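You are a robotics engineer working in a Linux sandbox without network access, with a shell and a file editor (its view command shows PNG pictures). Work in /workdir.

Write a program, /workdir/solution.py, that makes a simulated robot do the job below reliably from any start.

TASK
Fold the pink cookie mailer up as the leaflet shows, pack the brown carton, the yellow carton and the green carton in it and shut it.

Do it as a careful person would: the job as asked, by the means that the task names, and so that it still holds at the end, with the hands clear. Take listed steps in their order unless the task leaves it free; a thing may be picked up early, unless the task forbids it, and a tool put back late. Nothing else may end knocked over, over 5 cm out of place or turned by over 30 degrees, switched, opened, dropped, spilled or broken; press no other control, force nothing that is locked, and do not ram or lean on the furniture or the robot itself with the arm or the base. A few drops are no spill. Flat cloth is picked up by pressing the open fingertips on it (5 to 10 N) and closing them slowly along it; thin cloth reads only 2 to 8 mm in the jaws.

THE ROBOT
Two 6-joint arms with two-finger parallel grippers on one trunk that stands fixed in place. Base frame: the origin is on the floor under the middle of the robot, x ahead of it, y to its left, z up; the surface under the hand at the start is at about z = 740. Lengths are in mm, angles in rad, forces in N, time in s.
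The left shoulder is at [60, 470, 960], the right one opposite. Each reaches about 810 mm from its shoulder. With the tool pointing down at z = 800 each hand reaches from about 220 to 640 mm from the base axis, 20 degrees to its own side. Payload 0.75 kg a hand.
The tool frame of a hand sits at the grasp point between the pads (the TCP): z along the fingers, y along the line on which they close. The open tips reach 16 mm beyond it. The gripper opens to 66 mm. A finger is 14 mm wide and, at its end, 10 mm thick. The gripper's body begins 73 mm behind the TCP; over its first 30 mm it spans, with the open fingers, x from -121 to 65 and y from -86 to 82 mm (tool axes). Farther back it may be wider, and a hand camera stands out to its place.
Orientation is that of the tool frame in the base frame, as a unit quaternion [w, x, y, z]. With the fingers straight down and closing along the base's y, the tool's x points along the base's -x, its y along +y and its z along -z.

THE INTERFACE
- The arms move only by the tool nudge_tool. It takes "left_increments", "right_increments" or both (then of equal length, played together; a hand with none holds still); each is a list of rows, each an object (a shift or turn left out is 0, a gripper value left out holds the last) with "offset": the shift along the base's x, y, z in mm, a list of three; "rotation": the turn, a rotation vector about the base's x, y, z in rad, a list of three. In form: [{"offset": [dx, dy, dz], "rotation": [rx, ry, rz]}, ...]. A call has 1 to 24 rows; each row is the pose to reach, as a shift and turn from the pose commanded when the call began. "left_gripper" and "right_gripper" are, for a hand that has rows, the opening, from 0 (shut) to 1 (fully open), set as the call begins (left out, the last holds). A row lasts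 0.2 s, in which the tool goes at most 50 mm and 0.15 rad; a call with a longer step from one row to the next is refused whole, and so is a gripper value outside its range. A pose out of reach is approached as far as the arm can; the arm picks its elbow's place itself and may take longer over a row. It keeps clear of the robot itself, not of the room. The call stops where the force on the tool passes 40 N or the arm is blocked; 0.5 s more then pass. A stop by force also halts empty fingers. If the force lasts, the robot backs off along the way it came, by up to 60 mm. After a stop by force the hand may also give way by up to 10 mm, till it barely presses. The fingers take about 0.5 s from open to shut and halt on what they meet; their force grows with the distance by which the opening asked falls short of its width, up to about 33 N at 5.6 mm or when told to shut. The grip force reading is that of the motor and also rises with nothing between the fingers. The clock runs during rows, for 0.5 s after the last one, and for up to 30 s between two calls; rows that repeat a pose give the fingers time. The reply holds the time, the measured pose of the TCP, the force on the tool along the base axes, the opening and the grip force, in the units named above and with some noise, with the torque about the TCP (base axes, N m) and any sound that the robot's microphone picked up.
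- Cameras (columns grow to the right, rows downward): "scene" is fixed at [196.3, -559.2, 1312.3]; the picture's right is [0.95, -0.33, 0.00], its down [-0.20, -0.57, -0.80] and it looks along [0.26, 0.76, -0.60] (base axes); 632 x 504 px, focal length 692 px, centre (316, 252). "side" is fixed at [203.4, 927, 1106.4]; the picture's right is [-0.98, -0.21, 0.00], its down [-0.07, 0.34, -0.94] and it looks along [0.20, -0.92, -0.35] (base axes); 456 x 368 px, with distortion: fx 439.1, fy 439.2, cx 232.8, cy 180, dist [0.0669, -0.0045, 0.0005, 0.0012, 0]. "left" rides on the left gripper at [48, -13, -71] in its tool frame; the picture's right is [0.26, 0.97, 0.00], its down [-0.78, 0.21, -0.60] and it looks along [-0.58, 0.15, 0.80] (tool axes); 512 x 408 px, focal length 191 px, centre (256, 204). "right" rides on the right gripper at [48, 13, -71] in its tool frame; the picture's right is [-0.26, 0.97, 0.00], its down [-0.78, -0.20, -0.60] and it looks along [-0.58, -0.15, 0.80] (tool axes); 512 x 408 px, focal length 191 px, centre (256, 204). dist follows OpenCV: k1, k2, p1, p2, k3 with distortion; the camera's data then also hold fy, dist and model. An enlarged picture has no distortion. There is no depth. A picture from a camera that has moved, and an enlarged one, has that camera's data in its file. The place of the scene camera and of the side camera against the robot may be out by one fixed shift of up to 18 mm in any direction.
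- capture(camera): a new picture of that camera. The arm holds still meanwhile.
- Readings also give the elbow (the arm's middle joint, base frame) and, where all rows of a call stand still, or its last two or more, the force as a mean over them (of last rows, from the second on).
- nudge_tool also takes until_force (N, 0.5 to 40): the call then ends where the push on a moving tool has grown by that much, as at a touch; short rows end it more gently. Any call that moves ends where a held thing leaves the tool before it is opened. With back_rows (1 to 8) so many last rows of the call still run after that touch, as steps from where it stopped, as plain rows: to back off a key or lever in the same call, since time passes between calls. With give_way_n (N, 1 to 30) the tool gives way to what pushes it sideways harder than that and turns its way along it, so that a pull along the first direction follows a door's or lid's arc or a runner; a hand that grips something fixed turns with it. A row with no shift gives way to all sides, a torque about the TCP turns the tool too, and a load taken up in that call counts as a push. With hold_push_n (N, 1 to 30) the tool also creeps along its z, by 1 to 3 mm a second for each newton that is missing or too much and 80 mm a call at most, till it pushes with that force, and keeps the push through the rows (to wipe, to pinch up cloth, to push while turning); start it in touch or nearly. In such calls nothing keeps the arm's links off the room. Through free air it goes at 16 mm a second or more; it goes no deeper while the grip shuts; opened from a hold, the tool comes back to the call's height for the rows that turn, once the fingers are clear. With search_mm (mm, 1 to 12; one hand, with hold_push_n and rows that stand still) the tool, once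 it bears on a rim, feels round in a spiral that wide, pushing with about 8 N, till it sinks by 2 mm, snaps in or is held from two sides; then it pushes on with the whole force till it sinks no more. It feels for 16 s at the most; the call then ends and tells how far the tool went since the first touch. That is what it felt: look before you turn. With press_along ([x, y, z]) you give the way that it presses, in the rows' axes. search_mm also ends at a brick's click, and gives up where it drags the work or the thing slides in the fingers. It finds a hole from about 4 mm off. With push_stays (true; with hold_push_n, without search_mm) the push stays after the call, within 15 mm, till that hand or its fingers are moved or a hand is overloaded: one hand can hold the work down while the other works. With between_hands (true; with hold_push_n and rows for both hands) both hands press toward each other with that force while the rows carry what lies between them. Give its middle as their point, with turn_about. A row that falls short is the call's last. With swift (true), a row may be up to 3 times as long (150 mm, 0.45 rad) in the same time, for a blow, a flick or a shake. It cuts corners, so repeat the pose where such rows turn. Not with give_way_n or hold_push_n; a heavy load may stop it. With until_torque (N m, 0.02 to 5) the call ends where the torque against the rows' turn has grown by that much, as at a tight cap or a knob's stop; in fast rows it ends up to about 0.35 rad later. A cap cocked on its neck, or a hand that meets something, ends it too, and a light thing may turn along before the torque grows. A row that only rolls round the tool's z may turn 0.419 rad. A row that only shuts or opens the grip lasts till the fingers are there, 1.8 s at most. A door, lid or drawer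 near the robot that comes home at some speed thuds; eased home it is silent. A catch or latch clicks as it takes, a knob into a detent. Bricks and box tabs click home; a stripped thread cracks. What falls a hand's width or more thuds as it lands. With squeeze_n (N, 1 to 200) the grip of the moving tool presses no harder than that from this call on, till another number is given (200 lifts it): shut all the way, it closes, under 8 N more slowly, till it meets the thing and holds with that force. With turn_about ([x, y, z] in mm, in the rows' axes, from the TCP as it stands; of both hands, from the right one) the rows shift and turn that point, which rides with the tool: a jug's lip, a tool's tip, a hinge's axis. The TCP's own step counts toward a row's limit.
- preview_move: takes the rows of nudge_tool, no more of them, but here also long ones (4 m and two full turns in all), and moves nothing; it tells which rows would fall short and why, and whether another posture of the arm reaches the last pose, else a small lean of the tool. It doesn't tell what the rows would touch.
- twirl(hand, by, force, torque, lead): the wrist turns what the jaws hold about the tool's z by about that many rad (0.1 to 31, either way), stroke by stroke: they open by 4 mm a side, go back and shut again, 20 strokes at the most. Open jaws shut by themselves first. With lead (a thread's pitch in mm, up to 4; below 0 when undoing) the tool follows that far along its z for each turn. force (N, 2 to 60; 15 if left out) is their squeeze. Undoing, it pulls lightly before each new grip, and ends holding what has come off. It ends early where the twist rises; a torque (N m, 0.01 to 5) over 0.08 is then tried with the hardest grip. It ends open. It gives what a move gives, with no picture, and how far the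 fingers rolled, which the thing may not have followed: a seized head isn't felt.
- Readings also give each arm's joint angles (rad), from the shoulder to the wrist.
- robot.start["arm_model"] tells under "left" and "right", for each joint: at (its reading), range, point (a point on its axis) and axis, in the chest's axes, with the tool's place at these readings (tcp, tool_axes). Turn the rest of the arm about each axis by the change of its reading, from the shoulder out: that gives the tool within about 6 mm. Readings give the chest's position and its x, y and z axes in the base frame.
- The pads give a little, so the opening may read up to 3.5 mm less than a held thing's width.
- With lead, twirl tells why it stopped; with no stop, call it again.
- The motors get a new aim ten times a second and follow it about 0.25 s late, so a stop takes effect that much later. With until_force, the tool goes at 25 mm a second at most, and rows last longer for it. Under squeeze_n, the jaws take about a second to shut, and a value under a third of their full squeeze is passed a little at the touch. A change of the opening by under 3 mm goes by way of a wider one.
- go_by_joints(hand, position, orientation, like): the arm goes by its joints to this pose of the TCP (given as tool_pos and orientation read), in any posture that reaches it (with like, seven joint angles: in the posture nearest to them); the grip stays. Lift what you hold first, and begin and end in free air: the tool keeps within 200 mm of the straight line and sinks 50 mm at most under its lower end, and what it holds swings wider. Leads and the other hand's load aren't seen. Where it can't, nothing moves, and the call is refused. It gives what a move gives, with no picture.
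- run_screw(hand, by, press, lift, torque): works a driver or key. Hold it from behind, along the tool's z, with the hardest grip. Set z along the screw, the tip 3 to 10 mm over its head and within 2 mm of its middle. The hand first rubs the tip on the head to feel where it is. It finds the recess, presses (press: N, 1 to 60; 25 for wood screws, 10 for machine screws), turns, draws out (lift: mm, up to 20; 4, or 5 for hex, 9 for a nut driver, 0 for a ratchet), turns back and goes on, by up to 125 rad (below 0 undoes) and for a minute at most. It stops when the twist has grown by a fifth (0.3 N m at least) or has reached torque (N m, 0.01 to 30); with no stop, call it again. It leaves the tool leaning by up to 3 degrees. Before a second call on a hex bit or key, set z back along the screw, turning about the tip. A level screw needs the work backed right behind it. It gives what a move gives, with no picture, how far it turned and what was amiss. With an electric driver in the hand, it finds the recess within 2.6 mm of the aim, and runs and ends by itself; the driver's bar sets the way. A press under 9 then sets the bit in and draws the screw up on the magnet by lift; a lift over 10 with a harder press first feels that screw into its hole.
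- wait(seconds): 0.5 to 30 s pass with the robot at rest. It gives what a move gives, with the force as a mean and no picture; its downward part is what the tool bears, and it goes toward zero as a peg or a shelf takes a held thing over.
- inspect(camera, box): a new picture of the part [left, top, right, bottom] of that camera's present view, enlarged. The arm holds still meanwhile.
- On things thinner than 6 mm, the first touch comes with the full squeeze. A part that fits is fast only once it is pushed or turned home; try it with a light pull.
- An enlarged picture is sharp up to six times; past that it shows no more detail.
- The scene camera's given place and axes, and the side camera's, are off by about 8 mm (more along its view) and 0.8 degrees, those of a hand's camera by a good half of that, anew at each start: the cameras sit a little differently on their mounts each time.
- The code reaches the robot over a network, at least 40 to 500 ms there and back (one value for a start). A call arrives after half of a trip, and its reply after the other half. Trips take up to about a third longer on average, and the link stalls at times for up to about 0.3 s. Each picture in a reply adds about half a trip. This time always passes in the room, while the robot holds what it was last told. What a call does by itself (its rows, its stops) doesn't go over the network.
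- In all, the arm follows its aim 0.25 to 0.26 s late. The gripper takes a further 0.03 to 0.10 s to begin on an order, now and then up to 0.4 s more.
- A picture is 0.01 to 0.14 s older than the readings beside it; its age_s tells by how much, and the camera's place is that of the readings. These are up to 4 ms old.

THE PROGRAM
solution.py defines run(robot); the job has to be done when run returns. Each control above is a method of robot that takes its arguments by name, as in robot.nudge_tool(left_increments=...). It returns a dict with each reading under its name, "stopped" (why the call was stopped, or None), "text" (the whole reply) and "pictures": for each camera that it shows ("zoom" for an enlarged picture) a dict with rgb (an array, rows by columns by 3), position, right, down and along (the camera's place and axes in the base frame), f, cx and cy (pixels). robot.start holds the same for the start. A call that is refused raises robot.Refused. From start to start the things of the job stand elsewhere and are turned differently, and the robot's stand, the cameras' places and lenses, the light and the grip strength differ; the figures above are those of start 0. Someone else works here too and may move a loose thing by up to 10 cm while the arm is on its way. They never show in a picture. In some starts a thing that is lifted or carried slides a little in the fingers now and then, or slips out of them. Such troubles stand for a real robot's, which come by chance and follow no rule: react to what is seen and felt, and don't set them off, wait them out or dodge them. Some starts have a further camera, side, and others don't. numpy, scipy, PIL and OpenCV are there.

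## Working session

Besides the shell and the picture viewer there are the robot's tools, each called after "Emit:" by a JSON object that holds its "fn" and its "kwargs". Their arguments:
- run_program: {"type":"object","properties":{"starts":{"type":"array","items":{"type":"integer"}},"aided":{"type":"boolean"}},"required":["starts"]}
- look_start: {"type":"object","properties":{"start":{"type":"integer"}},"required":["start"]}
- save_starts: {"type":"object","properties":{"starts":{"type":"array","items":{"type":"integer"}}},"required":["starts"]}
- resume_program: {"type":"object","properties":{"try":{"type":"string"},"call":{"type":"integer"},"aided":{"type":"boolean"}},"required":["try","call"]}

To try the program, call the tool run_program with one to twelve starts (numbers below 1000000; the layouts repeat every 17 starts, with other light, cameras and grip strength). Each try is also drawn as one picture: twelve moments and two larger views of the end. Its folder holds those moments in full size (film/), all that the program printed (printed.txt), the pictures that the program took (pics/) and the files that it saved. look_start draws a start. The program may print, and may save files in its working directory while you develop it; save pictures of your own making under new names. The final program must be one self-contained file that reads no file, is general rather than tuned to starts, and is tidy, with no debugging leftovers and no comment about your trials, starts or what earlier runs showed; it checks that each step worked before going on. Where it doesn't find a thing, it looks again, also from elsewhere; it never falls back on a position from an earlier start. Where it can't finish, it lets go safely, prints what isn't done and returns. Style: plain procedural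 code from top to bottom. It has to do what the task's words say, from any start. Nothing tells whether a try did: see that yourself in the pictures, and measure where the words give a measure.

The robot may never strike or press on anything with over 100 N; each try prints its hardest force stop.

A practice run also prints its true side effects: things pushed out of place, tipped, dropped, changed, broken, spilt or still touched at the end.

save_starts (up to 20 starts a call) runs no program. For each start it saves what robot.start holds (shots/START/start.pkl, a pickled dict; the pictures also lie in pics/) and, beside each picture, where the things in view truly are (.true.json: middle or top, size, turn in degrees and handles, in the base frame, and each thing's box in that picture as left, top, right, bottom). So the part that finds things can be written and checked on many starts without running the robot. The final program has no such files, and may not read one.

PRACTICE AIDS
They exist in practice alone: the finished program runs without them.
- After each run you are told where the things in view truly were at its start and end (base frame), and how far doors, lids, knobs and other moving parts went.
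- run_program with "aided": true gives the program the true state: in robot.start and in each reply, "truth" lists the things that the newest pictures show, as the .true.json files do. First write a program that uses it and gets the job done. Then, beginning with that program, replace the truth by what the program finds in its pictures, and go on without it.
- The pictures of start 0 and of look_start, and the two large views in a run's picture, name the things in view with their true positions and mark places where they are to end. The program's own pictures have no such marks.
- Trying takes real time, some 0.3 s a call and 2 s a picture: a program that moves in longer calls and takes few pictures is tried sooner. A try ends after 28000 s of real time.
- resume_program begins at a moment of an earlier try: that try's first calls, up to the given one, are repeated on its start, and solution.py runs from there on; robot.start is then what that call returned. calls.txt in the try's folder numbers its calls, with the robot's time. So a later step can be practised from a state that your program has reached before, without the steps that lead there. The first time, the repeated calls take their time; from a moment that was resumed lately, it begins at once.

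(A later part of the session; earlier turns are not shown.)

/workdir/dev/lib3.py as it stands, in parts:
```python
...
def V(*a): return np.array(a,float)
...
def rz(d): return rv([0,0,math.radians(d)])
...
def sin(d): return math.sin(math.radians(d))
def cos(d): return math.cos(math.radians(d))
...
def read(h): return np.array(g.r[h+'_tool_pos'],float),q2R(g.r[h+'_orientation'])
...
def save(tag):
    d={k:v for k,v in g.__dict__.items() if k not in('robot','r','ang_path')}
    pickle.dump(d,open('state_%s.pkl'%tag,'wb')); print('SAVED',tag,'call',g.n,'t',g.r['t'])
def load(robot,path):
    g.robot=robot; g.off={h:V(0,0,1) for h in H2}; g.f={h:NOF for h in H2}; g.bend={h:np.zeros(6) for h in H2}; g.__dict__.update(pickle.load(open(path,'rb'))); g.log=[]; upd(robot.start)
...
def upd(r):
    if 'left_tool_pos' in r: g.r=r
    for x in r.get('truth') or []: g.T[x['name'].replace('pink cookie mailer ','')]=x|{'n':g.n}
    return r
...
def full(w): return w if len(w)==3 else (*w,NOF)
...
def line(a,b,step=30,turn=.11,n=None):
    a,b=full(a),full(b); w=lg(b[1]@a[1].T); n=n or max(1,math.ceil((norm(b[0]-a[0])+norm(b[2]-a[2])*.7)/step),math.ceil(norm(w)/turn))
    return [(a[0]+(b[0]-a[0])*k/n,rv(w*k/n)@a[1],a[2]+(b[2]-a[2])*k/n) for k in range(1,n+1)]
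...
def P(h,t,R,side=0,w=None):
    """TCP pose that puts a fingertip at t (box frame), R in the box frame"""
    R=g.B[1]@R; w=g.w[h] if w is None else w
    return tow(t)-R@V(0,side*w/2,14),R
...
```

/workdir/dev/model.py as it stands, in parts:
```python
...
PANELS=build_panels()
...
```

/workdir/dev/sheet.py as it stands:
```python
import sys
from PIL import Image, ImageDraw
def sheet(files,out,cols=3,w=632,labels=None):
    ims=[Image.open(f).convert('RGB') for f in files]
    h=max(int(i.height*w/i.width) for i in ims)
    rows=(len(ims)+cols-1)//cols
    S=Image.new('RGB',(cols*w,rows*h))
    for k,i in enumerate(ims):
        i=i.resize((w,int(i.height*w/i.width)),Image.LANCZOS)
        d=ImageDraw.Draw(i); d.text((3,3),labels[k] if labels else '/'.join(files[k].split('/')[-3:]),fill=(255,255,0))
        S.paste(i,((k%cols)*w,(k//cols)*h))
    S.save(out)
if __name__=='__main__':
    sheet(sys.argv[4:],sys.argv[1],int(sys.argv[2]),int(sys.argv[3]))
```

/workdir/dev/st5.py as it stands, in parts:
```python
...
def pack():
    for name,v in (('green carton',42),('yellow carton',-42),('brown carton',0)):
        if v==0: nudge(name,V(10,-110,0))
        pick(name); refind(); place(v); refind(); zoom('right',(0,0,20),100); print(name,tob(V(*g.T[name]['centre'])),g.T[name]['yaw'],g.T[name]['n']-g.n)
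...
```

View /workdir/v/a.png

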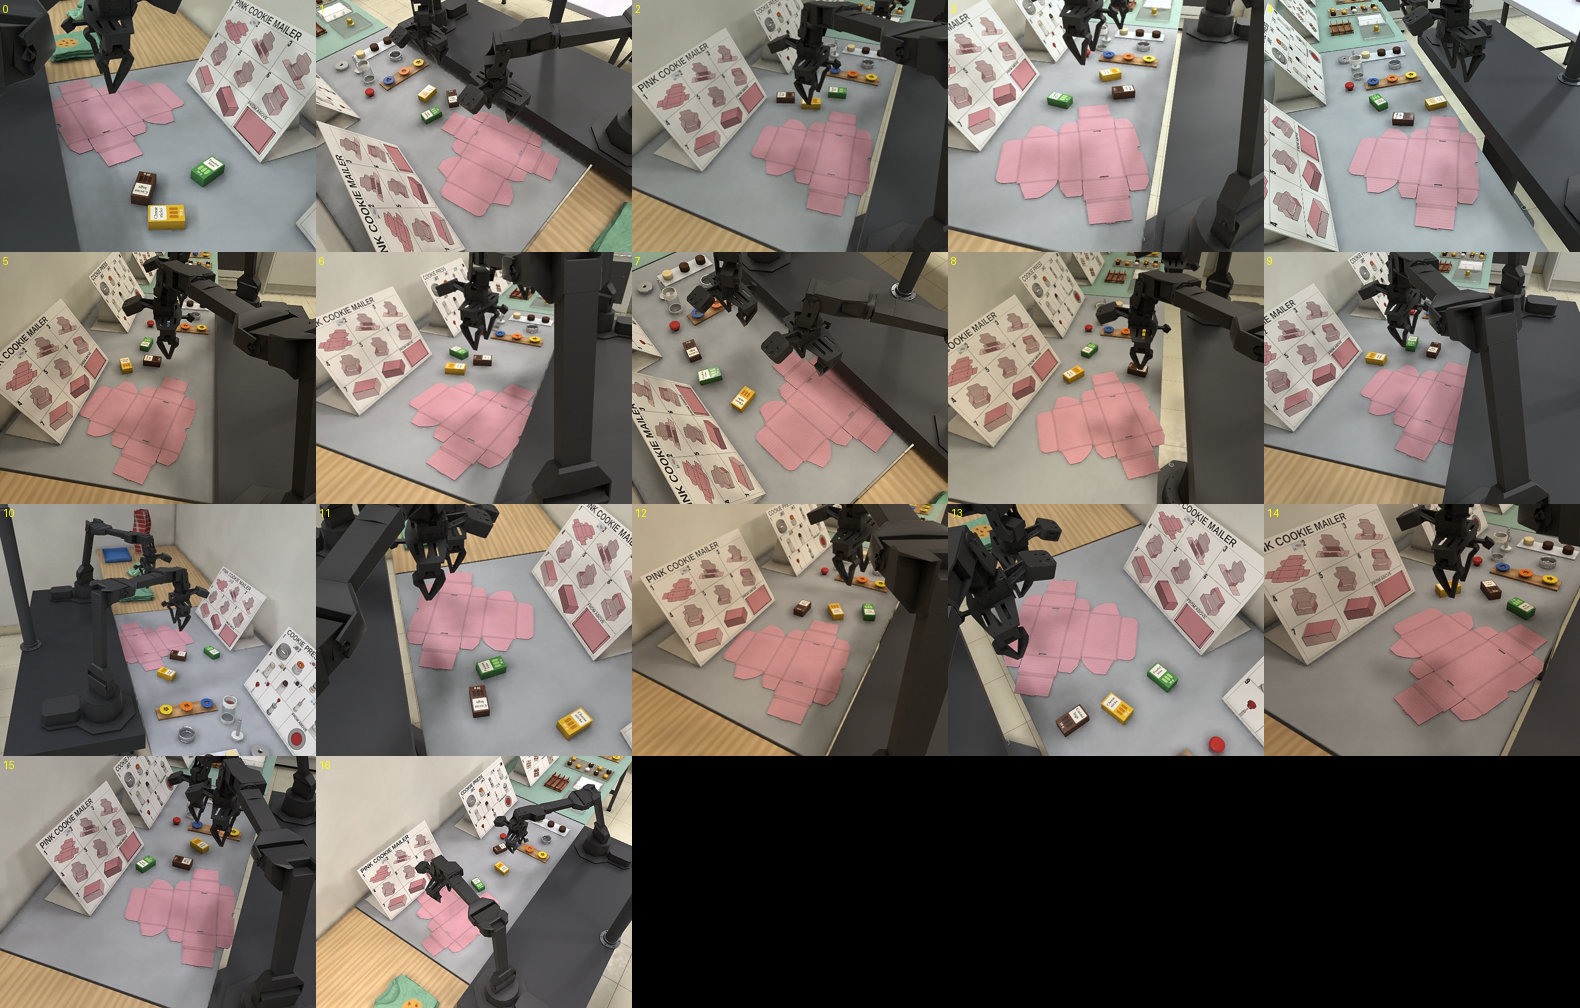

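```bash
cd /workdir; ls runs/075_start12 | head; for r in 072 073 074 075 076 077 081 082 085 086 089; do echo "=== $r: $(head -c 150 runs/${r}_start12/calls.txt | head -1)"; f=$(ls runs/${r}_start12/*.py 2>/dev/null | head -1); [ -n "$f" ] && sed -n '/^def main/,$p' $f | cut -c1-420; done
```

```text
calls.txt
film.png
log.pkl
printed.txt
solution.py
state_back.pkl
state_ears1.pkl
state_ears2.pkl
state_front.pkl
state_over.pkl
=== 072: 1 1.8 s go_by_joints
def main(robot):
    load(robot,'/workdir/runs/031_start12/state_cal.pkl'); g.leaf=583; g.ang={}; g.off={h:V(0,0,1) for h in H2}
    slide(311,170,23); refind(); save('slid')
    front_up2(); save('front'); g.leaf=560
    back_up2(); unpinch('right'); refind(); save('back')
    hold('left',V(0,175,0),ori('left',0,20,-150),22); front_over('right'); unhold('left',70); refind(); save('over')
    pinch_front2('right'); ear('left',1); ear('left',-1); save('ears')
=== 073: 1 1.8 s go_by_joints
def main(robot):
    load(robot,'/workdir/runs/072_start12/state_slid.pkl'); g.leaf=583
    front_up2(); save('front'); g.leaf=560
    back_up2(); unpinch('right',1); g.ang['front']=60; refind(); save('back')
    hold('left',V(0,125,0),ori('left',0,15,-150),22); front_over('right'); unhold('left',70); refind(); save('over')
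    pinch_front2('right'); ear('left',1,68); ear('left',-1); unpinch('right'); away('right'); refind(); save('ears1')
    pinch_front2('left'); ear('right',1,68); ear('right',-1); unpinch('left'); away('left'); refind(); save('ears2')
=== 074: 1 1.8 s go_by_joints
def main(robot):
    load(robot,'/workdir/runs/072_start12/state_slid.pkl'); g.leaf=583
    front_up2(); save('front'); g.leaf=560
    back_up2(); unpinch('right',1); g.ang['front']=60; refind(); save('back')
    hold('left',V(0,125,0),ori('left',0,12,-160),22); front_over('right'); unhold('left',70); refind(); save('over')
    pinch_front2('right'); ear('left',1,68); ear('left',-1); unpinch('right'); away('right'); refind(); save('ears1')
    pinch_front2('left'); ear('right',1,68); ear('right',-1); unpinch('left'); away('left'); refind(); save('ears2')
=== 075: 1 1.8 s go_by_joints
def main(robot):
    load(robot,'/workdir/runs/072_start12/state_slid.pkl'); g.leaf=583
    front_up2(); save('front'); g.leaf=560
    back_up2(); unpinch('right',1); g.ang['front']=60; refind(); save('back')
    hold('left',V(0,125,0),ori('left',0,12,-160),18); front_over('right'); unhold('left',70); refind(); save('over')
    pinch_front2('right'); ear('left',1,68); ear('left',-1); unpinch('right'); away('right'); refind(); save('ears1')
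    pinch_front2('left'); ear('right',1,68); ear('right',-1); unpinch('left'); away('left'); refind(); save('ears2')
=== 076: 1 1.8 s go_by_joints
def main(robot):
    load(robot,'/workdir/runs/075_start12/state_ears2.pkl'); g.leaf=600
    see('start'); need(g.T['front wall']['now']>80 and g.T['back wall']['now']>60,'replay')
    pinch_front2('right'); seat('right'); carry('right',lambda:grasped('right'),375,20,0); see('carried'); save('carried')
    side_wall2('left'); save('sideL')
=== 077: 1 1.8 s go_by_joints
def main(robot):
    load(robot,'/workdir/runs/076_start12/state_carried.pkl'); g.leaf=600
    side_wall2('left'); save('sideL')
=== 081: 1 1.8 s go_by_joints
def main(robot):
    load(robot,'/workdir/runs/076_start12/state_carried.pkl'); g.leaf=600
    side_wall2('left'); go('left',TS('left',78,18,0,0,-12,0),grip=40,step=4,free=False)
    unpinch('right'); away('right'); refind(); save('caged'); corner('right',wall_now('back wall',68)); save('corner')
    side_click('left'); save('sideL')
=== 082: 1 1.8 s go_by_joints
def main(robot):
    load(robot,'/workdir/runs/081_start12/state_corner.pkl'); g.leaf=600; see('start')
    side_click('left'); save('sideL')
=== 085: 1 1.8 s go_by_joints
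def main(robot):
    load(robot,'/workdir/runs/081_start12/state_corner.pkl'); g.leaf=600
    go('right',cornered('right',93,0,6),step=4,free=False); see('upright'); show('right')
    side_click('left'); go('left',TS('left',89,100,0,0,-12,-10))
    go('right',[cornered('right',88)],grip=66,squeeze_n=200,free=False); go('right',cornered('right',86,70),step=12); refind(); save('sideL')
=== 086: 1 1.8 s go_by_joints
def main(robot):
    load(robot,'/workdir/runs/085_start12/state_sideL.pkl'); g.leaf=600; see('start'); frame(); need(g.T['left wall top']['now']>75,'replay')
    top_press('left'); away('left'); g.pv=40; g.pl=27; g.pz=35; pinch_front2('left'); seat('left'); carry('left',lambda:grasped('left'),375,20,0); see('carried'); save('carried')
    side_wall2('right',93,15,-12); side_click('right'); top_press('right'); away('right'); unpinch('left'); away('left'); refind(); save('sideR')
=== 089: 1 1.8 s go_by_joints
def main(robot):
    load(robot,'/workdir/runs/086_start12/state_carried.pkl'); g.leaf=600; A=globals()['angles']; S=globals()['show']; globals()['angles']=globals()['show']=lambda *a,**k:None
    side_wall2('right',93,15,-12); side_click('right'); need(g.T['right wall top']['now']>73,'latch'); top_press('right'); away('right'); unpinch('left'); away('left'); globals().update(angles=A,show=S); refind(); save('sideR')
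    need(g.T['right wall top']['now']>75,'replay'); g.ang.update(back=86,fearL=90,fearR=90,bearL=90,bearR=90,topL=90,topR=90,innerL=90,innerR=90)
    g.only=('lid','tuck','back wall'); hold_side('right'); refind(); save('held'); tuck('left'); refind(); save('tuck'); tuck2('left'); refind(); save('tuck2'); wing('left'); save('wingL')
```

```bash
cd /workdir; cut -c1-170 runs/075_start12/printed.txt | head -70; echo; cut -c1-190 runs/081_start12/printed.txt | head -30; echo; cut -c1-190 runs/085_start12/printed.txt | head -24
```

```text
58 hold l tip [24.9  7.1  7.2] err [ 0.   1.4 -2.1] F [ 1.9 -6.6 11.9] w 0.4 25.5 
59  ANG  [311.0, 169.0, 741.0] 22.0 0
lifted [-67.3 -62.3  49.8]
66  ANG fw=6 [307.0, 168.0, 741.0] 24.0 0
68  ANG fw=6 [309.0, 169.0, 741.0] 24.0 0
lifted [-73.8 -58.7  44.7]
74  ANG fw=111 [313.0, 168.0, 741.0] 28.0 0
76  ANG fw=57 [314.0, 168.0, 741.0] 28.0 0
78 pinched r tip [-47.5 -62.2  27.9] err [ 3.8 -0.2 -0.4] F [10.6  6.  -2.3] w 2.7 32.6 
grip 22.924656164236943
84  ANG fw=90 [313.0, 163.0, 741.0] 28.0 0
SAVED front call 84 t 210.8
89 turned ANG fw=102 [279.0, 32.0, 744.0] -12.0 2
92 hold l tip [89.8 62.7  5.8] err [-0.4 -0.5 -3.1] F [ 4.1 -4.1 13.7] w 0.4 26.2 
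95 rear 90 ANG bw=86 fw=20 [327.0, 20.0, 793.0] -11.0 86
95  r tip [ 53.3 -60.6 125.5] err [-4.   1.4 -0.8] F [-5.7 -1.6 12.6] w 2.8 32.5 
99  r tip [131.9 -61.5  93.4] err [-1.9  0.5 -2.8] F [-3.1 -4.9  6.2] w 2.7 33.1 
101 waited ANG bw=135 fw=-8 [359.0, 11.0, 778.0] -13.0 135
107 front over ANG bw=63 fw=118 [368.0, 22.0, 742.0] 1.0 0
112  ANG bw=65 fw=61 [370.0, 22.0, 741.0] 1.0 0
SAVED back call 112 t 296.4
115 hold l tip [ -4.7 114.1   4.1] err [-1.4  0.3 -1.5] F [ 3.2 -4.8 15. ] w 0.4 25.6 
119 over ANG bw=65 fw=141 lfe=-9 rfe=-7 [386.0, 26.0, 741.0] 9.0 0
119  r tip [-12.3 -29.8  24.6] err [-2.3  0.2  4.3] F [-10.5  -9.9  14.6] w 0.1 25.1 
123 front ANG bw=65 fw=88 lfe=-6 rfe=-11 [388.0, 26.0, 741.0] 10.0 0
126  ANG bw=65 fw=88 lfe=-6 rfe=-11 [389.0, 25.0, 742.0] 10.0 0
SAVED over call 126 t 356.9
131 pinched r tip [-52.9 -56.1  26.4] err [ 0.1 -1.1 -1.6] F [-1.  -1.6  3.2] w 2.3 33.1 
135 ear in ANG bw=72 fw=91 lbe=145 lfe=-6 rfe=-11 [393.0, 22.0, 741.0] 8.0 0
135  l tip [42.4 71.9 30. ] err [ 3.7  1.  -0.4] F [-2.1  6.3  2.1] w 0.4 26.1 
138 ear out ANG bw=71 fw=91 lbe=85 lfe=-6? rfe=-11 [392.0, 23.0, 741.0] 8.0 0
142 ear in ANG bw=71 fw=91 lbe=85 lfe=146 rfe=-11 [392.0, 23.0, 742.0] 9.0 0
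142  l tip [-26.9  69.6  22.9] err [-1.5 -1.3  0.7] F [-1.6  6.5  1.3] w 0.4 26.1 
145 ear out ANG bw=71 fw=91 lbe=85? lfe=86 rfe=-11 [391.0, 23.0, 741.0] 9.0 0
149  ANG bw=71? fw=88? lbe=85 lfe=86 rfe=-11 [391.0, 23.0, 741.0] 9.0 0
SAVED ears1 call 149 t 420.1
154 pinched l tip [-53.3  54.8  27.7] err [-0.2 -0.2 -0.3] F [-0.2 -0.9  7.6] w 2.7 32.5 
159 ear in ANG bw=73 fw=91 lbe=85 lfe=86 rbe=146 rfe=-11 [394.0, 26.0, 741.0] 10.0 0
159  r tip [ 41.5 -73.9  29.2] err [ 2.8 -3.  -1.1] F [-4.8 -5.2  3.1] w 0.0 25.5 
162 ear out ANG bw=70 fw=90 lbe=85 lfe=86 rbe=86 rfe=-11? [393.0, 25.0, 742.0] 10.0 0
166 ear in ANG bw=70 fw=90 lbe=85 lfe=86 rbe=86 rfe=146 [392.0, 24.0, 742.0] 9.0 0
166  r tip [-26.8 -71.4  21.2] err [-1.3 -0.4 -1. ] F [-3.  -6.2  2.5] w 0.0 25.7 
169 ear out ANG bw=70 fw=90 lbe=85 lfe=86 rbe=86? rfe=86 [392.0, 24.0, 742.0] 9.0 0
173  ANG bw=70? fw=88? lbe=85? lfe=86 rbe=86 rfe=86 [392.0, 24.0, 741.0] 9.0 0
SAVED ears2 call 173 t 487.4

185 tilted ANG bw=70 fw=83 lbe=85? lfe=87 rbe=85 rfe=85 row=5 [371.0, 25.0, 771.0] 1.0 13
188 down ANG bw=70 fw=90 lbe=86 lfe=87 liw=12 low=21 lwt=13 rbe=85 rfe=85 [372.0, 24.0, 742.0] 1.0 0
191 swept ANG bw=70? fw=90 lbe=90 lfe=90 liw=12 low=90 lwt=16 rbe=85 rfe=85 [371.0, 26.0, 742.0] 1.0 0
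193 pressed ANG bw=70 fw=90 lbe=88 lfe=89 liw=14 low=85 lwt=72 rbe=85 rfe=85 [370.0, 27.0, 742.0] 1.0 0
196 roll ANG bw=70 fw=90 lbe=108 lfe=90 liw=18 low=90 lwt=74 rbe=85 rfe=85 [370.0, 27.0, 742.0] 1.0 0
198 down ANG bw=69 fw=90 lbe=88 lfe=89 liw=77 low=88 lwt=60 rbe=85 rfe=85 [370.0, 27.0, 742.0] 1.0 0
198  l tip [ 2.7 73.4 20.3] err [ 0.7 -0.7  2.3] F [ 1.4 -1.3  2.3] w 52.0 0.5 
SAVED rolledL call 198 t 539.0
203  ANG bw=69 fw=90 lbe=89 lfe=89 liw=95 low=88 lwt=53 rbe=85? rfe=85 [368.0, 30.0, 743.0] 3.0 1
SAVED caged call 203 t 545.6
210 at corner ANG bw=69? fw=89 lbe=89 lfe=89 liw=94 low=88 lwt=53 rbe=85 rfe=85 [367.0, 30.0, 745.0] 2.0 2
211 corner r tip [ 39.2 -78.5  35. ] err [1.1 1.3 4.7] F [3.2 0.2 9.3] w 47.7 17.7 
213 upright ANG bw=82 fw=89? lbe=89 lfe=89 liw=91 low=88 lwt=56 rbe=81 rfe=85 rlw=8 [366.0, 29.0, 745.0] 2.0 2
213  r tip [ 28.8 -79.5  28.5] err [1.  0.4 5.9] F [ 3.1  1.5 -0.6] w 49.8 20.2 
SAVED corner call 213 t 564.6
215 shut 22 ANG bw=83 fw=89? lbe=89 lfe=89 liw=98 low=89 lwt=68 rbe=80 rfe=85 rlw=6 [365.0, 31.0, 743.0] 1.0 1
215  l tip [ 0.6 84.3 20. ] err [ 0.6 -0.7  2. ] F [ 3.5 -6.4 -2.8] w 21.6 0.6 
217 shut 0 ANG bw=84 fw=89? lbe=90 lfe=90 liw=112 low=90 lwt=68 rbe=80 rfe=85 rlw=5 [365.0, 31.0, 743.0] 1.0 0
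217  l tip [ 0.2 89.6 18.4] err [ 0.3 -0.4  0.4] F [ 3.5 -6.8  0. ] w 8.5 32.9 
SAVED shutL call 217 t 568.4
218  l tip [ 0.8 89.6 19. ] err [ 0.7 -0.4  1. ] F [ 3.5 -6.7  0.9] w 8.9 14.0 
220 push 5 ANG bw=84 fw=89? lbe=90 lfe=90 liw=111 low=90 lwt=69 rbe=80 rfe=85 rlw=5 [364.0, 31.0, 742.0] 1.0 0
220  l tip [ 0.6 89.6 17.4] err [ 0.5 -0.3  1.4] F [-0.1 -1.6  8.5] w 8.9 14.6 
222 push 12 ANG bw=84 fw=89? lbe=90 lfe=90 liw=111 low=90 lwt=69 rbe=80 rfe=85 rlw=5 [364.0, 31.0, 742.0] 1.0 0
222  l tip [ 0.5 89.8 17.4] err [ 0.5 -0.2  1.4] F [ 0.1 -1.5 15.6] w 8.9 14.0 
224 push 18 ANG bw=84 fw=89? lbe=90 lfe=90 liw=109 low=90 lwt=71 rbe=80 rfe=85 rlw=5 [364.0, 31.0, 742.0] 1.0 0
224  l tip [ 0.3 89.6 17.3] err [ 0.3 -0.3  1.3] F [ 3.1 -4.6 18.4] w 9.0 15.1 
226 let go ANG bw=84 fw=89? lbe=89 lfe=89 liw=98 low=88 lwt=61 rbe=77 rfe=85 rlw=3 [368.0, 34.0, 742.0] -1.0 0
SAVED sideL call 226 t 576.9

215 upright ANG bw=89 fw=89? lbe=89 lfe=89 liw=88 low=88 lwt=59 rbe=78 rfe=85 [367.0, 29.0, 744.0] 2.0 1
215  r tip [ 25.2 -81.2  18.2] err [-2.  -1.2 -3.9] F [ 0.4 -1.3  8.3] w 47.4 18.6 
217 40 (79, 32) ANG bw=89? fw=89? lbe=89 lfe=89 liw=82 low=85 lwt=57 rbe=78 rfe=85 [367.0, 29.0, 742.0] 2.0 0
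217  l tip [ 0.5 77.  35.2] err [ 0.4 -1.9  3.2] F [ 2.5 -5.1 -2.4] w 39.8 0.9 
219 22 (85, 30, 3) ANG bw=89? fw=89? lbe=89 lfe=89 liw=94 low=89 lwt=70 rbe=78 rfe=85 [367.0, 29.0, 741.0] 2.0 0
219  l tip [ 1.2 84.4 31.4] err [ 1.2 -0.5  1.4] F [ 2.7 -5.3 -1. ] w 21.8 0.7 
221 0 (89, 28, 5) ANG bw=89? fw=89? lbe=90 lfe=90 liw=112 low=90 lwt=68 rbe=78 rfe=85 [368.0, 29.0, 741.0] 2.0 0
221  l tip [ 1.9 86.6 31.8] err [ 1.9 -2.3  3.8] F [ 4.7 -7.7  2.7] w 8.4 32.7 
223 0 (89, 26, 17) ANG bw=89? fw=89? lbe=90 lfe=90 liw=112 low=90 lwt=68 rbe=78 rfe=85 [368.0, 29.0, 741.0] 2.0 0
223  l tip [ 2.5 87.  32. ] err [ 2.4 -1.9  6. ] F [ 0.3 -2.4 27.5] w 8.4 33.5 
225 0 (89, 26, 17) ANG bw=89? fw=89? lbe=90 lfe=90 liw=110 low=90 lwt=70 rbe=78 rfe=85 [368.0, 29.0, 741.0] 2.0 0
225  l tip [ 2.2 87.3 31.7] err [ 2.1 -1.6  5.7] F [-0.5 -0.5 21.4] w 8.7 17.3 
227 0 (89, 26, 17) ANG bw=89? fw=89? lbe=90 lfe=90 liw=108 low=90 lwt=72 rbe=78 rfe=85 [368.0, 29.0, 741.0] 2.0 0
227  l tip [ 2.2 87.3 31.7] err [ 2.1 -1.6  5.7] F [-0.2 -0.9 21. ] w 8.8 16.8 
229 0 (89, 26, 17) ANG bw=89? fw=89? lbe=90 lfe=90 liw=100 low=90 lwt=80 rbe=78 rfe=85 [368.0, 29.0, 741.0] 2.0 0
229  l tip [ 2.4 87.3 31.1] err [ 2.3 -1.6  5. ] F [ 1.2 -2.7 19.8] w 8.8 14.2 
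231 0 (89, 26, 17) ANG bw=89? fw=89? lbe=90 lfe=90 liw=100 low=90 lwt=80 rbe=78 rfe=85 [367.0, 29.0, 741.0] 2.0 0
231  l tip [ 2.2 87.1 28.6] err [ 2.1 -1.8  2.6] F [ 3.2 -5.7 15.9] w 9.5 11.0 
233 let go ANG bw=89? fw=89? lbe=90 lfe=89 liw=100 low=90 lwt=79 rbe=78 rfe=85 [367.0, 29.0, 742.0] 2.0 0
237  ANG bw=89? fw=89? lbe=90 lfe=89 liw=100 low=90 lwt=79 rbe=72 rfe=80? [362.0, 32.0, 741.0] 2.0 0
SAVED sideL call 237 t 589.3
```

```bash
cd /workdir; python3 - <<'EOF'
import glob
from PIL import Image
for r in ('031','075','086','089','101'):
    f=sorted(glob.glob(f'runs/{r}_start12/pics/*.png')); print(r,len(f),[x.split('/')[-1] for x in f if 'zoom' not in x][:10])
EOF
ls runs/101_start12/film | head -30
```

```text
031 0 []
075 0 []
086 19 []
089 37 []
101 18 []
00_820s.png
01_820s.png
02_820s.png
03_864s.png
04_864s.png
05_864s.png
06_864s.png
07_864s.png
08_864s.png
09_901s.png
10_901s.png
11_901s.png
```

```bash
cd /workdir; df -h . | tail -1; python3 - <<'EOF'
import json,glob,numpy as np,cv2,math,pickle
S=np.full((4*330,5*300,3),255,np.uint8)
exec(open('dev/lib3.py').read()); exec(open('dev/model.py').read())
for i in range(17):
    T={}
    for f in glob.glob(f'shots/{i}/pics/*.true.json'):
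        d=json.load(open(f)); d=d if isinstance(d,list) else d.get('things',d)
        for x in d: T[x['name']]=x
    if i==0: print(T['brown carton'],T['pink cookie mailer lid'] if 'pink cookie mailer lid' in T else '')
    ox,oy=300*(i%5),330*(i//5); P=lambda x,y:(int(ox+(x-100)*.45),int(oy+(y+560)*.33*0+ (150-y)*.45))
    def poly(pts,col): cv2.polylines(S,[np.array([P(*p) for p in pts if 1])],True,col,1)
    cv2.putText(S,str(i),(ox+3,oy+20),0,.6,(0,0,0))
    for n,x in T.items():
        if 'mailer' in n: continue
        c=x['centre']; 
        if c[1]<-560 or c[1]>150 or c[0]>760: continue
        sz=x['size']; a=math.radians(x['yaw']); R=np.array([[math.cos(a),-math.sin(a)],[math.sin(a),math.cos(a)]])
        poly([R@np.array([sx*sz[0]/2,sy*sz[1]/2])+c[:2] for sx,sy in((1,1),(1,-1),(-1,-1),(-1,1))],{'brown carton':(20,60,120),'yellow carton':(0,200,230),'green carton':(0,160,0)}.get(n,(200,0,0)))
    m=T['pink cookie mailer']
    for (x,y,a),col in (((*m['centre'][:2],m['yaw']+90),(200,120,255)),((286,30,-14),(200,200,200)),((375,20,0),(200,200,200))):
        for n,p in PANELS.items():
            if x==375 and n in('lid','tuck','wingL','wingR'): continue
            pts=[(rz(a)@V(u,v,0))[:2]+(x,y) for u,v in p[3]]
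            if max(q[1] for q in pts)<190: poly(pts,col)
    for y in (-200,-300): cv2.line(S,P(185,y),P(650,y),(230,230,230))
    for x in (185,400,600): cv2.line(S,P(x,100),P(x,-500),(230,230,230))
    print(i,[(n[:2],*map(int,T[n]['centre'][:2]),int(T[n]['yaw'])) for n in T if 'carton' in n])
cv2.imwrite('v/a.png',S)
EOF
```

```text
/dev/vda        252G  1.8G   80G   3% /
{'name': 'brown carton', 'centre': [331.0, -70.0, 754.0], 'size': [40.0, 72.0, 28.0], 'yaw': 148.0, 'tilt': 0, 'foot_top_z': [740.0, 768.0]} {'name': 'pink cookie mailer lid', 'centre': [443.0, 279.0, 741.0], 'moves': 'turns', 'axis': [0.16, -0.99, 0.0], 'pivot': [394.0, 270.0, 741.0], 'now': -0.0, 'shut_open': [90.0, 0.0], 'box': [171, 91, 283, 166]}
0 [('br', 331, -70, 148), ('ye', 350, -159, 72), ('gr', 485, -68, -68)]
1 [('br', 279, -114, -33), ('ye', 332, -209, 101), ('gr', 393, -110, -100)]
2 [('br', 571, -67, -69), ('ye', 465, -67, -70), ('gr', 393, -176, -76)]
3 [('br', 339, -88, 113), ('ye', 408, -190, -56), ('gr', 527, 6, -98)]
4 [('br', 392, -70, -112), ('ye', 255, -121, 94), ('gr', 455, -194, 18)]
5 [('br', 431, -146, -90), ('ye', 532, -99, -154), ('gr', 478, -259, -8)]
6 [('br', 436, -183, 108), ('ye', 506, -85, 105), ('gr', 548, -205, -109)]
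7 [('br', 500, -305, -12), ('ye', 470, -45, -73), ('gr', 506, -183, -110)]
8 [('br', 342, -130, 79), ('ye', 573, -59, -37), ('gr', 549, -219, -20)]
9 [('br', 323, -202, -5), ('ye', 525, -94, 89), ('gr', 419, -224, -177)]
10 [('br', 432, -102, -120), ('ye', 346, -223, -134), ('gr', 592, -113, -162)]
11 [('br', 344, -197, 174), ('ye', 542, -311, -75), ('gr', 402, -107, 96)]
12 [('br', 499, -126, -180), ('ye', 381, -163, 39), ('gr', 273, -218, 24)]
13 [('br', 333, -163, -83), ('ye', 443, -192, 20), ('gr', 592, -176, 14)]
14 [('br', 431, -188, -133), ('ye', 548, -126, -36), ('gr', 317, -140, 71)]
15 [('br', 436, -82, 89), ('ye', 402, -206, 61), ('gr', 568, -25, -26)]
16 [('br', 506, -246, 154), ('ye', 422, -128, 77), ('gr', 465, 33, -112)]
```

View /workdir/v/a.png

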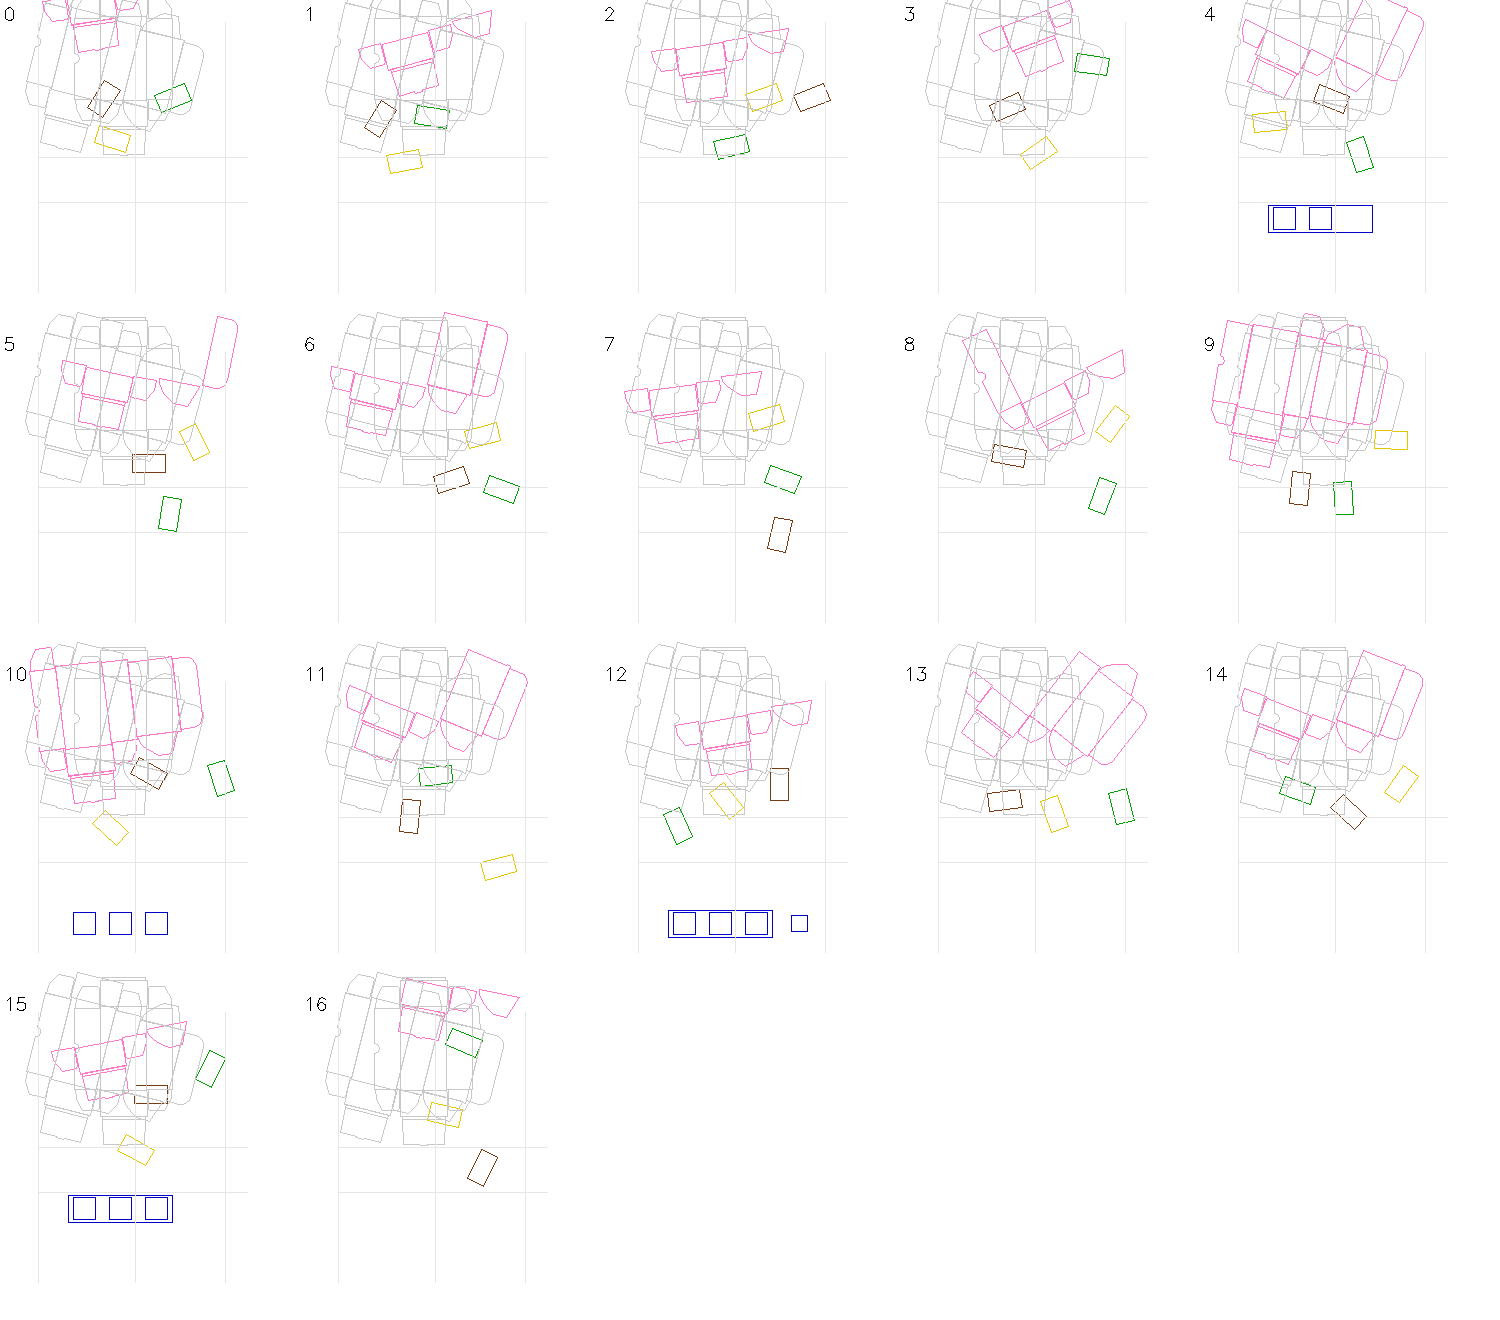

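```bash
cd /workdir; python3 - <<'EOF'
import json,glob,numpy as np,cv2,math,pickle
from PIL import Image
tiles=[]
for i in range(17):
    s=pickle.load(open(f'shots/{i}/start.pkl','rb')); row=[]
    for cam in ('right','scene'):
        T={x['name']:x for x in json.load(open(f'shots/{i}/pics/000_{cam}.true.json'))}; im=s['pictures'][cam]['rgb']
        for n in ('brown carton','yellow carton','green carton'):
            t=np.zeros((84,84,3),np.uint8)
            if n in T:
                l,tp,r,b=T[n]['box']; cx,cy,h=(l+r)//2,(tp+b)//2,max(r-l,b-tp)*2//3+3
                t=cv2.resize(cv2.getRectSubPix(im,(2*h,2*h),(float(cx),float(cy))),(84,84),interpolation=cv2.INTER_CUBIC)
            row.append(t)
    tiles.append(np.hstack(row))
tiles.append(tiles[0]*0)
Image.fromarray(np.hstack([np.vstack(tiles[:6]),np.vstack(tiles[6:12]),np.vstack(tiles[12:])])).save('v/a.png')
EOF
python3 dev/sheet.py v/b.png 2 760 $(ls runs/089_start12/pics/*.png | sed -n '3p;12p') shots/14/pics/000_left.png shots/6/pics/000_right.png
```

```text
Traceback (most recent call last):
  File "<stdin>", line 7, in <module>
TypeError: string indices must be integers, not 'str'
```

View /workdir/v/a.png

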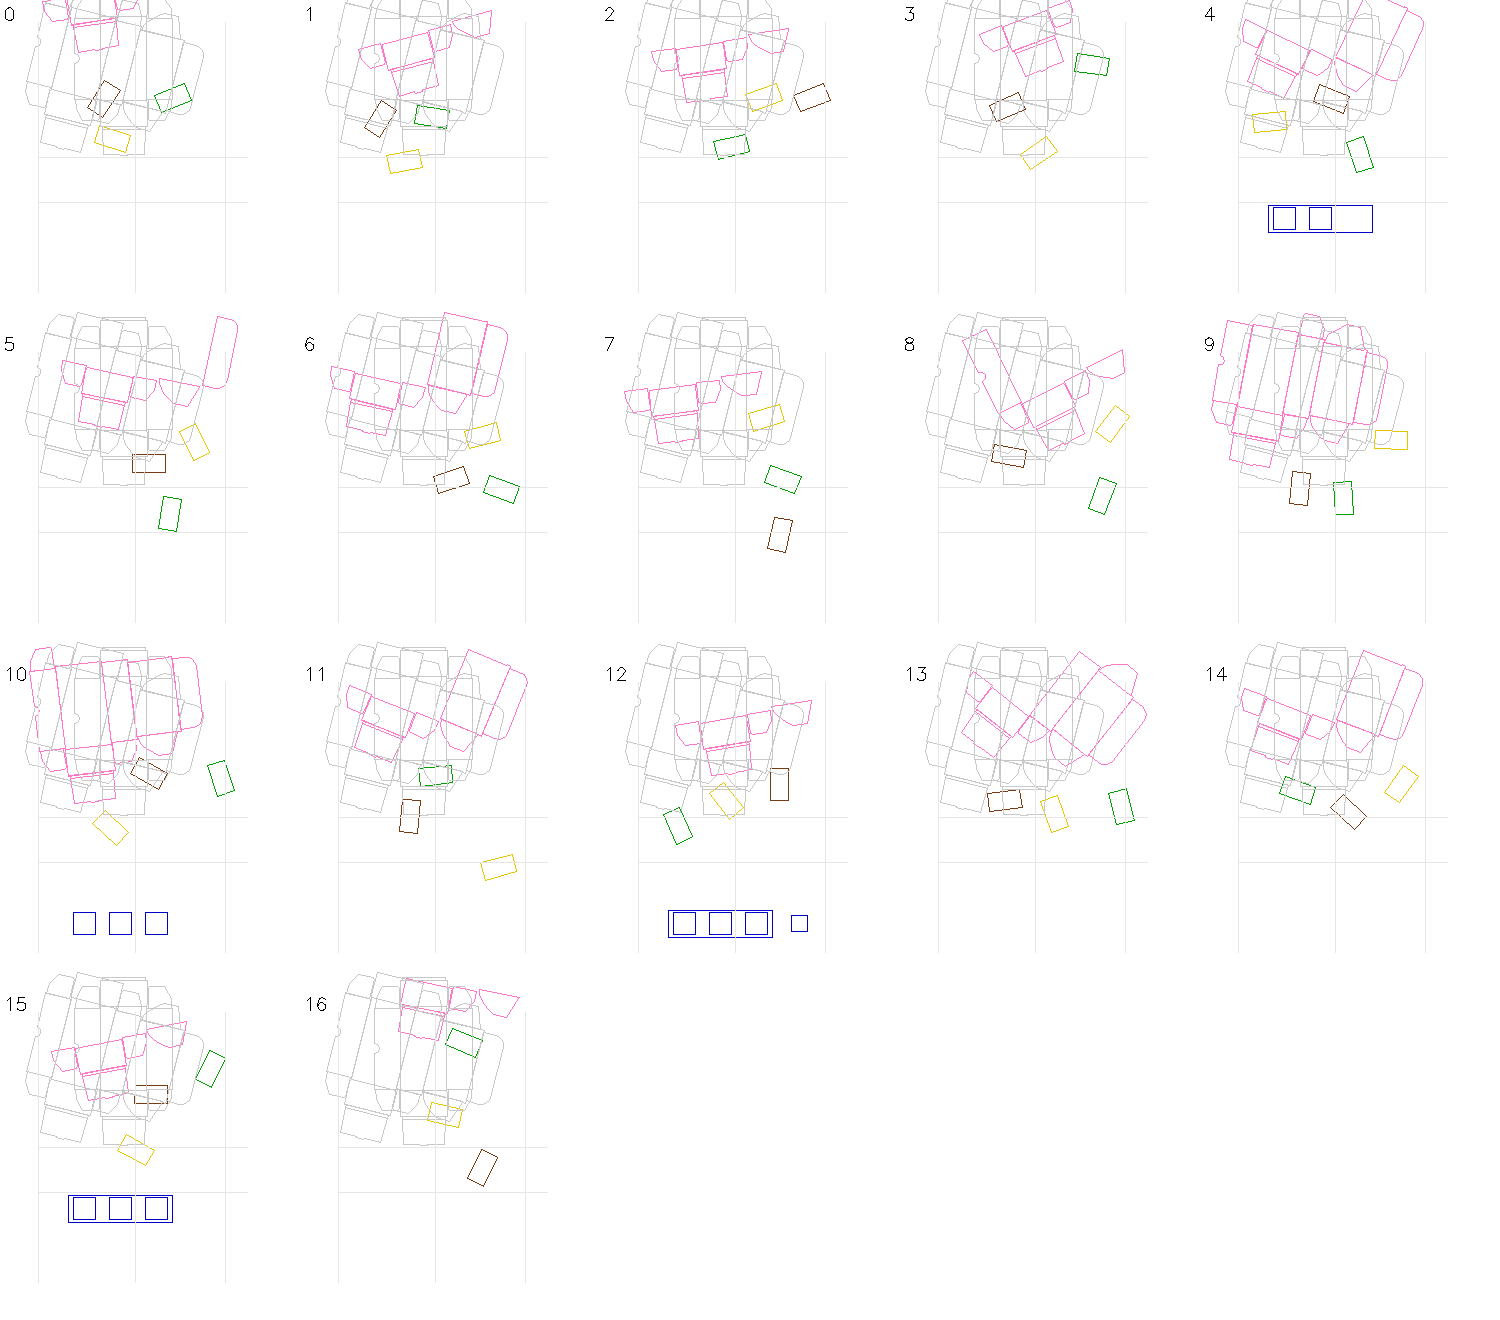

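View /workdir/v/b.png

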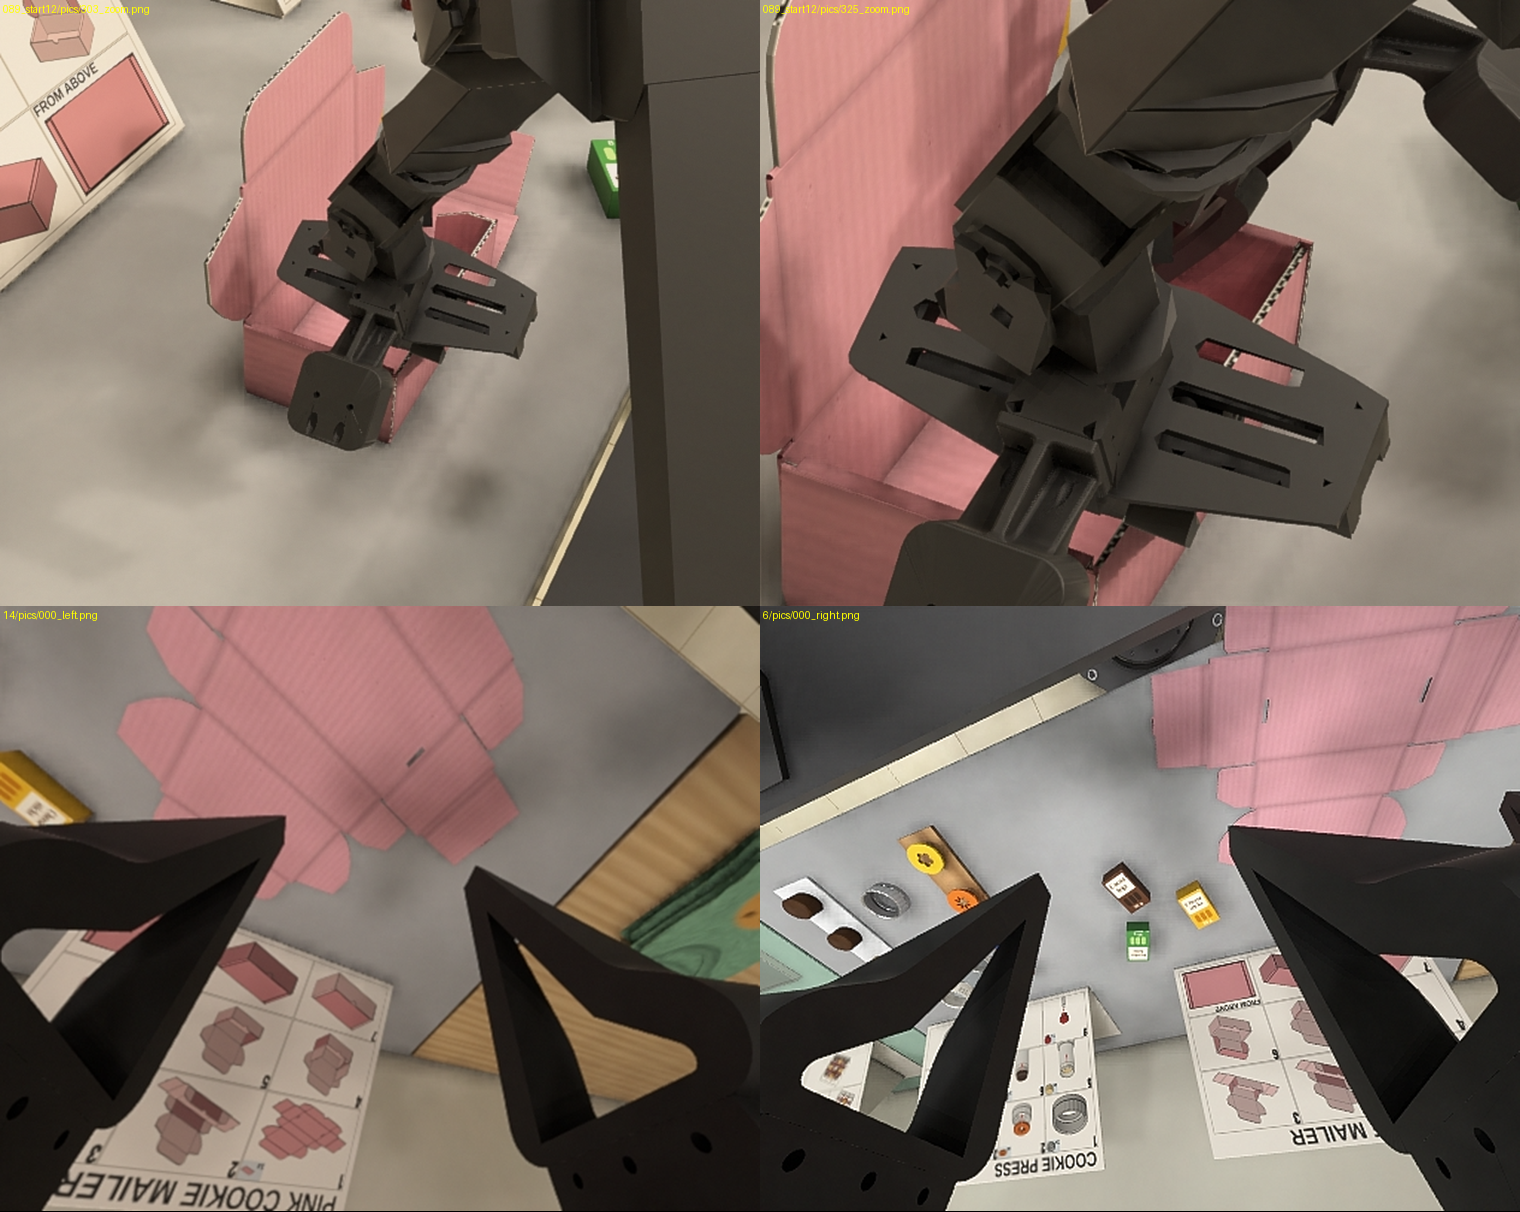

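```bash
cd /workdir; python3 - <<'EOF'
import json,glob,numpy as np,cv2,math,pickle
from PIL import Image
tiles=[]
for i in range(17):
    s=pickle.load(open(f'shots/{i}/start.pkl','rb')); row=[]
    for cam in ('right','scene'):
        T={x['name']:x for x in json.load(open(f'shots/{i}/pics/000_{cam}.true.json'))['things']}; im=s['pictures'][cam]['rgb']
        for n in ('brown carton','yellow carton','green carton'):
            t=np.zeros((84,84,3),np.uint8)
            if n in T:
                l,tp,r,b=T[n]['box']; cx,cy,h=(l+r)//2,(tp+b)//2,max(r-l,b-tp)*2//3+3
                t=cv2.resize(cv2.getRectSubPix(im,(2*h,2*h),(float(cx),float(cy))),(84,84),interpolation=cv2.INTER_CUBIC)
            row.append(t)
    tiles.append(np.hstack(row))
tiles.append(tiles[0]*0)
Image.fromarray(np.hstack([np.vstack(tiles[:6]),np.vstack(tiles[6:12]),np.vstack(tiles[12:])])).save('v/c.png')
EOF
```

```text
(no output)
```

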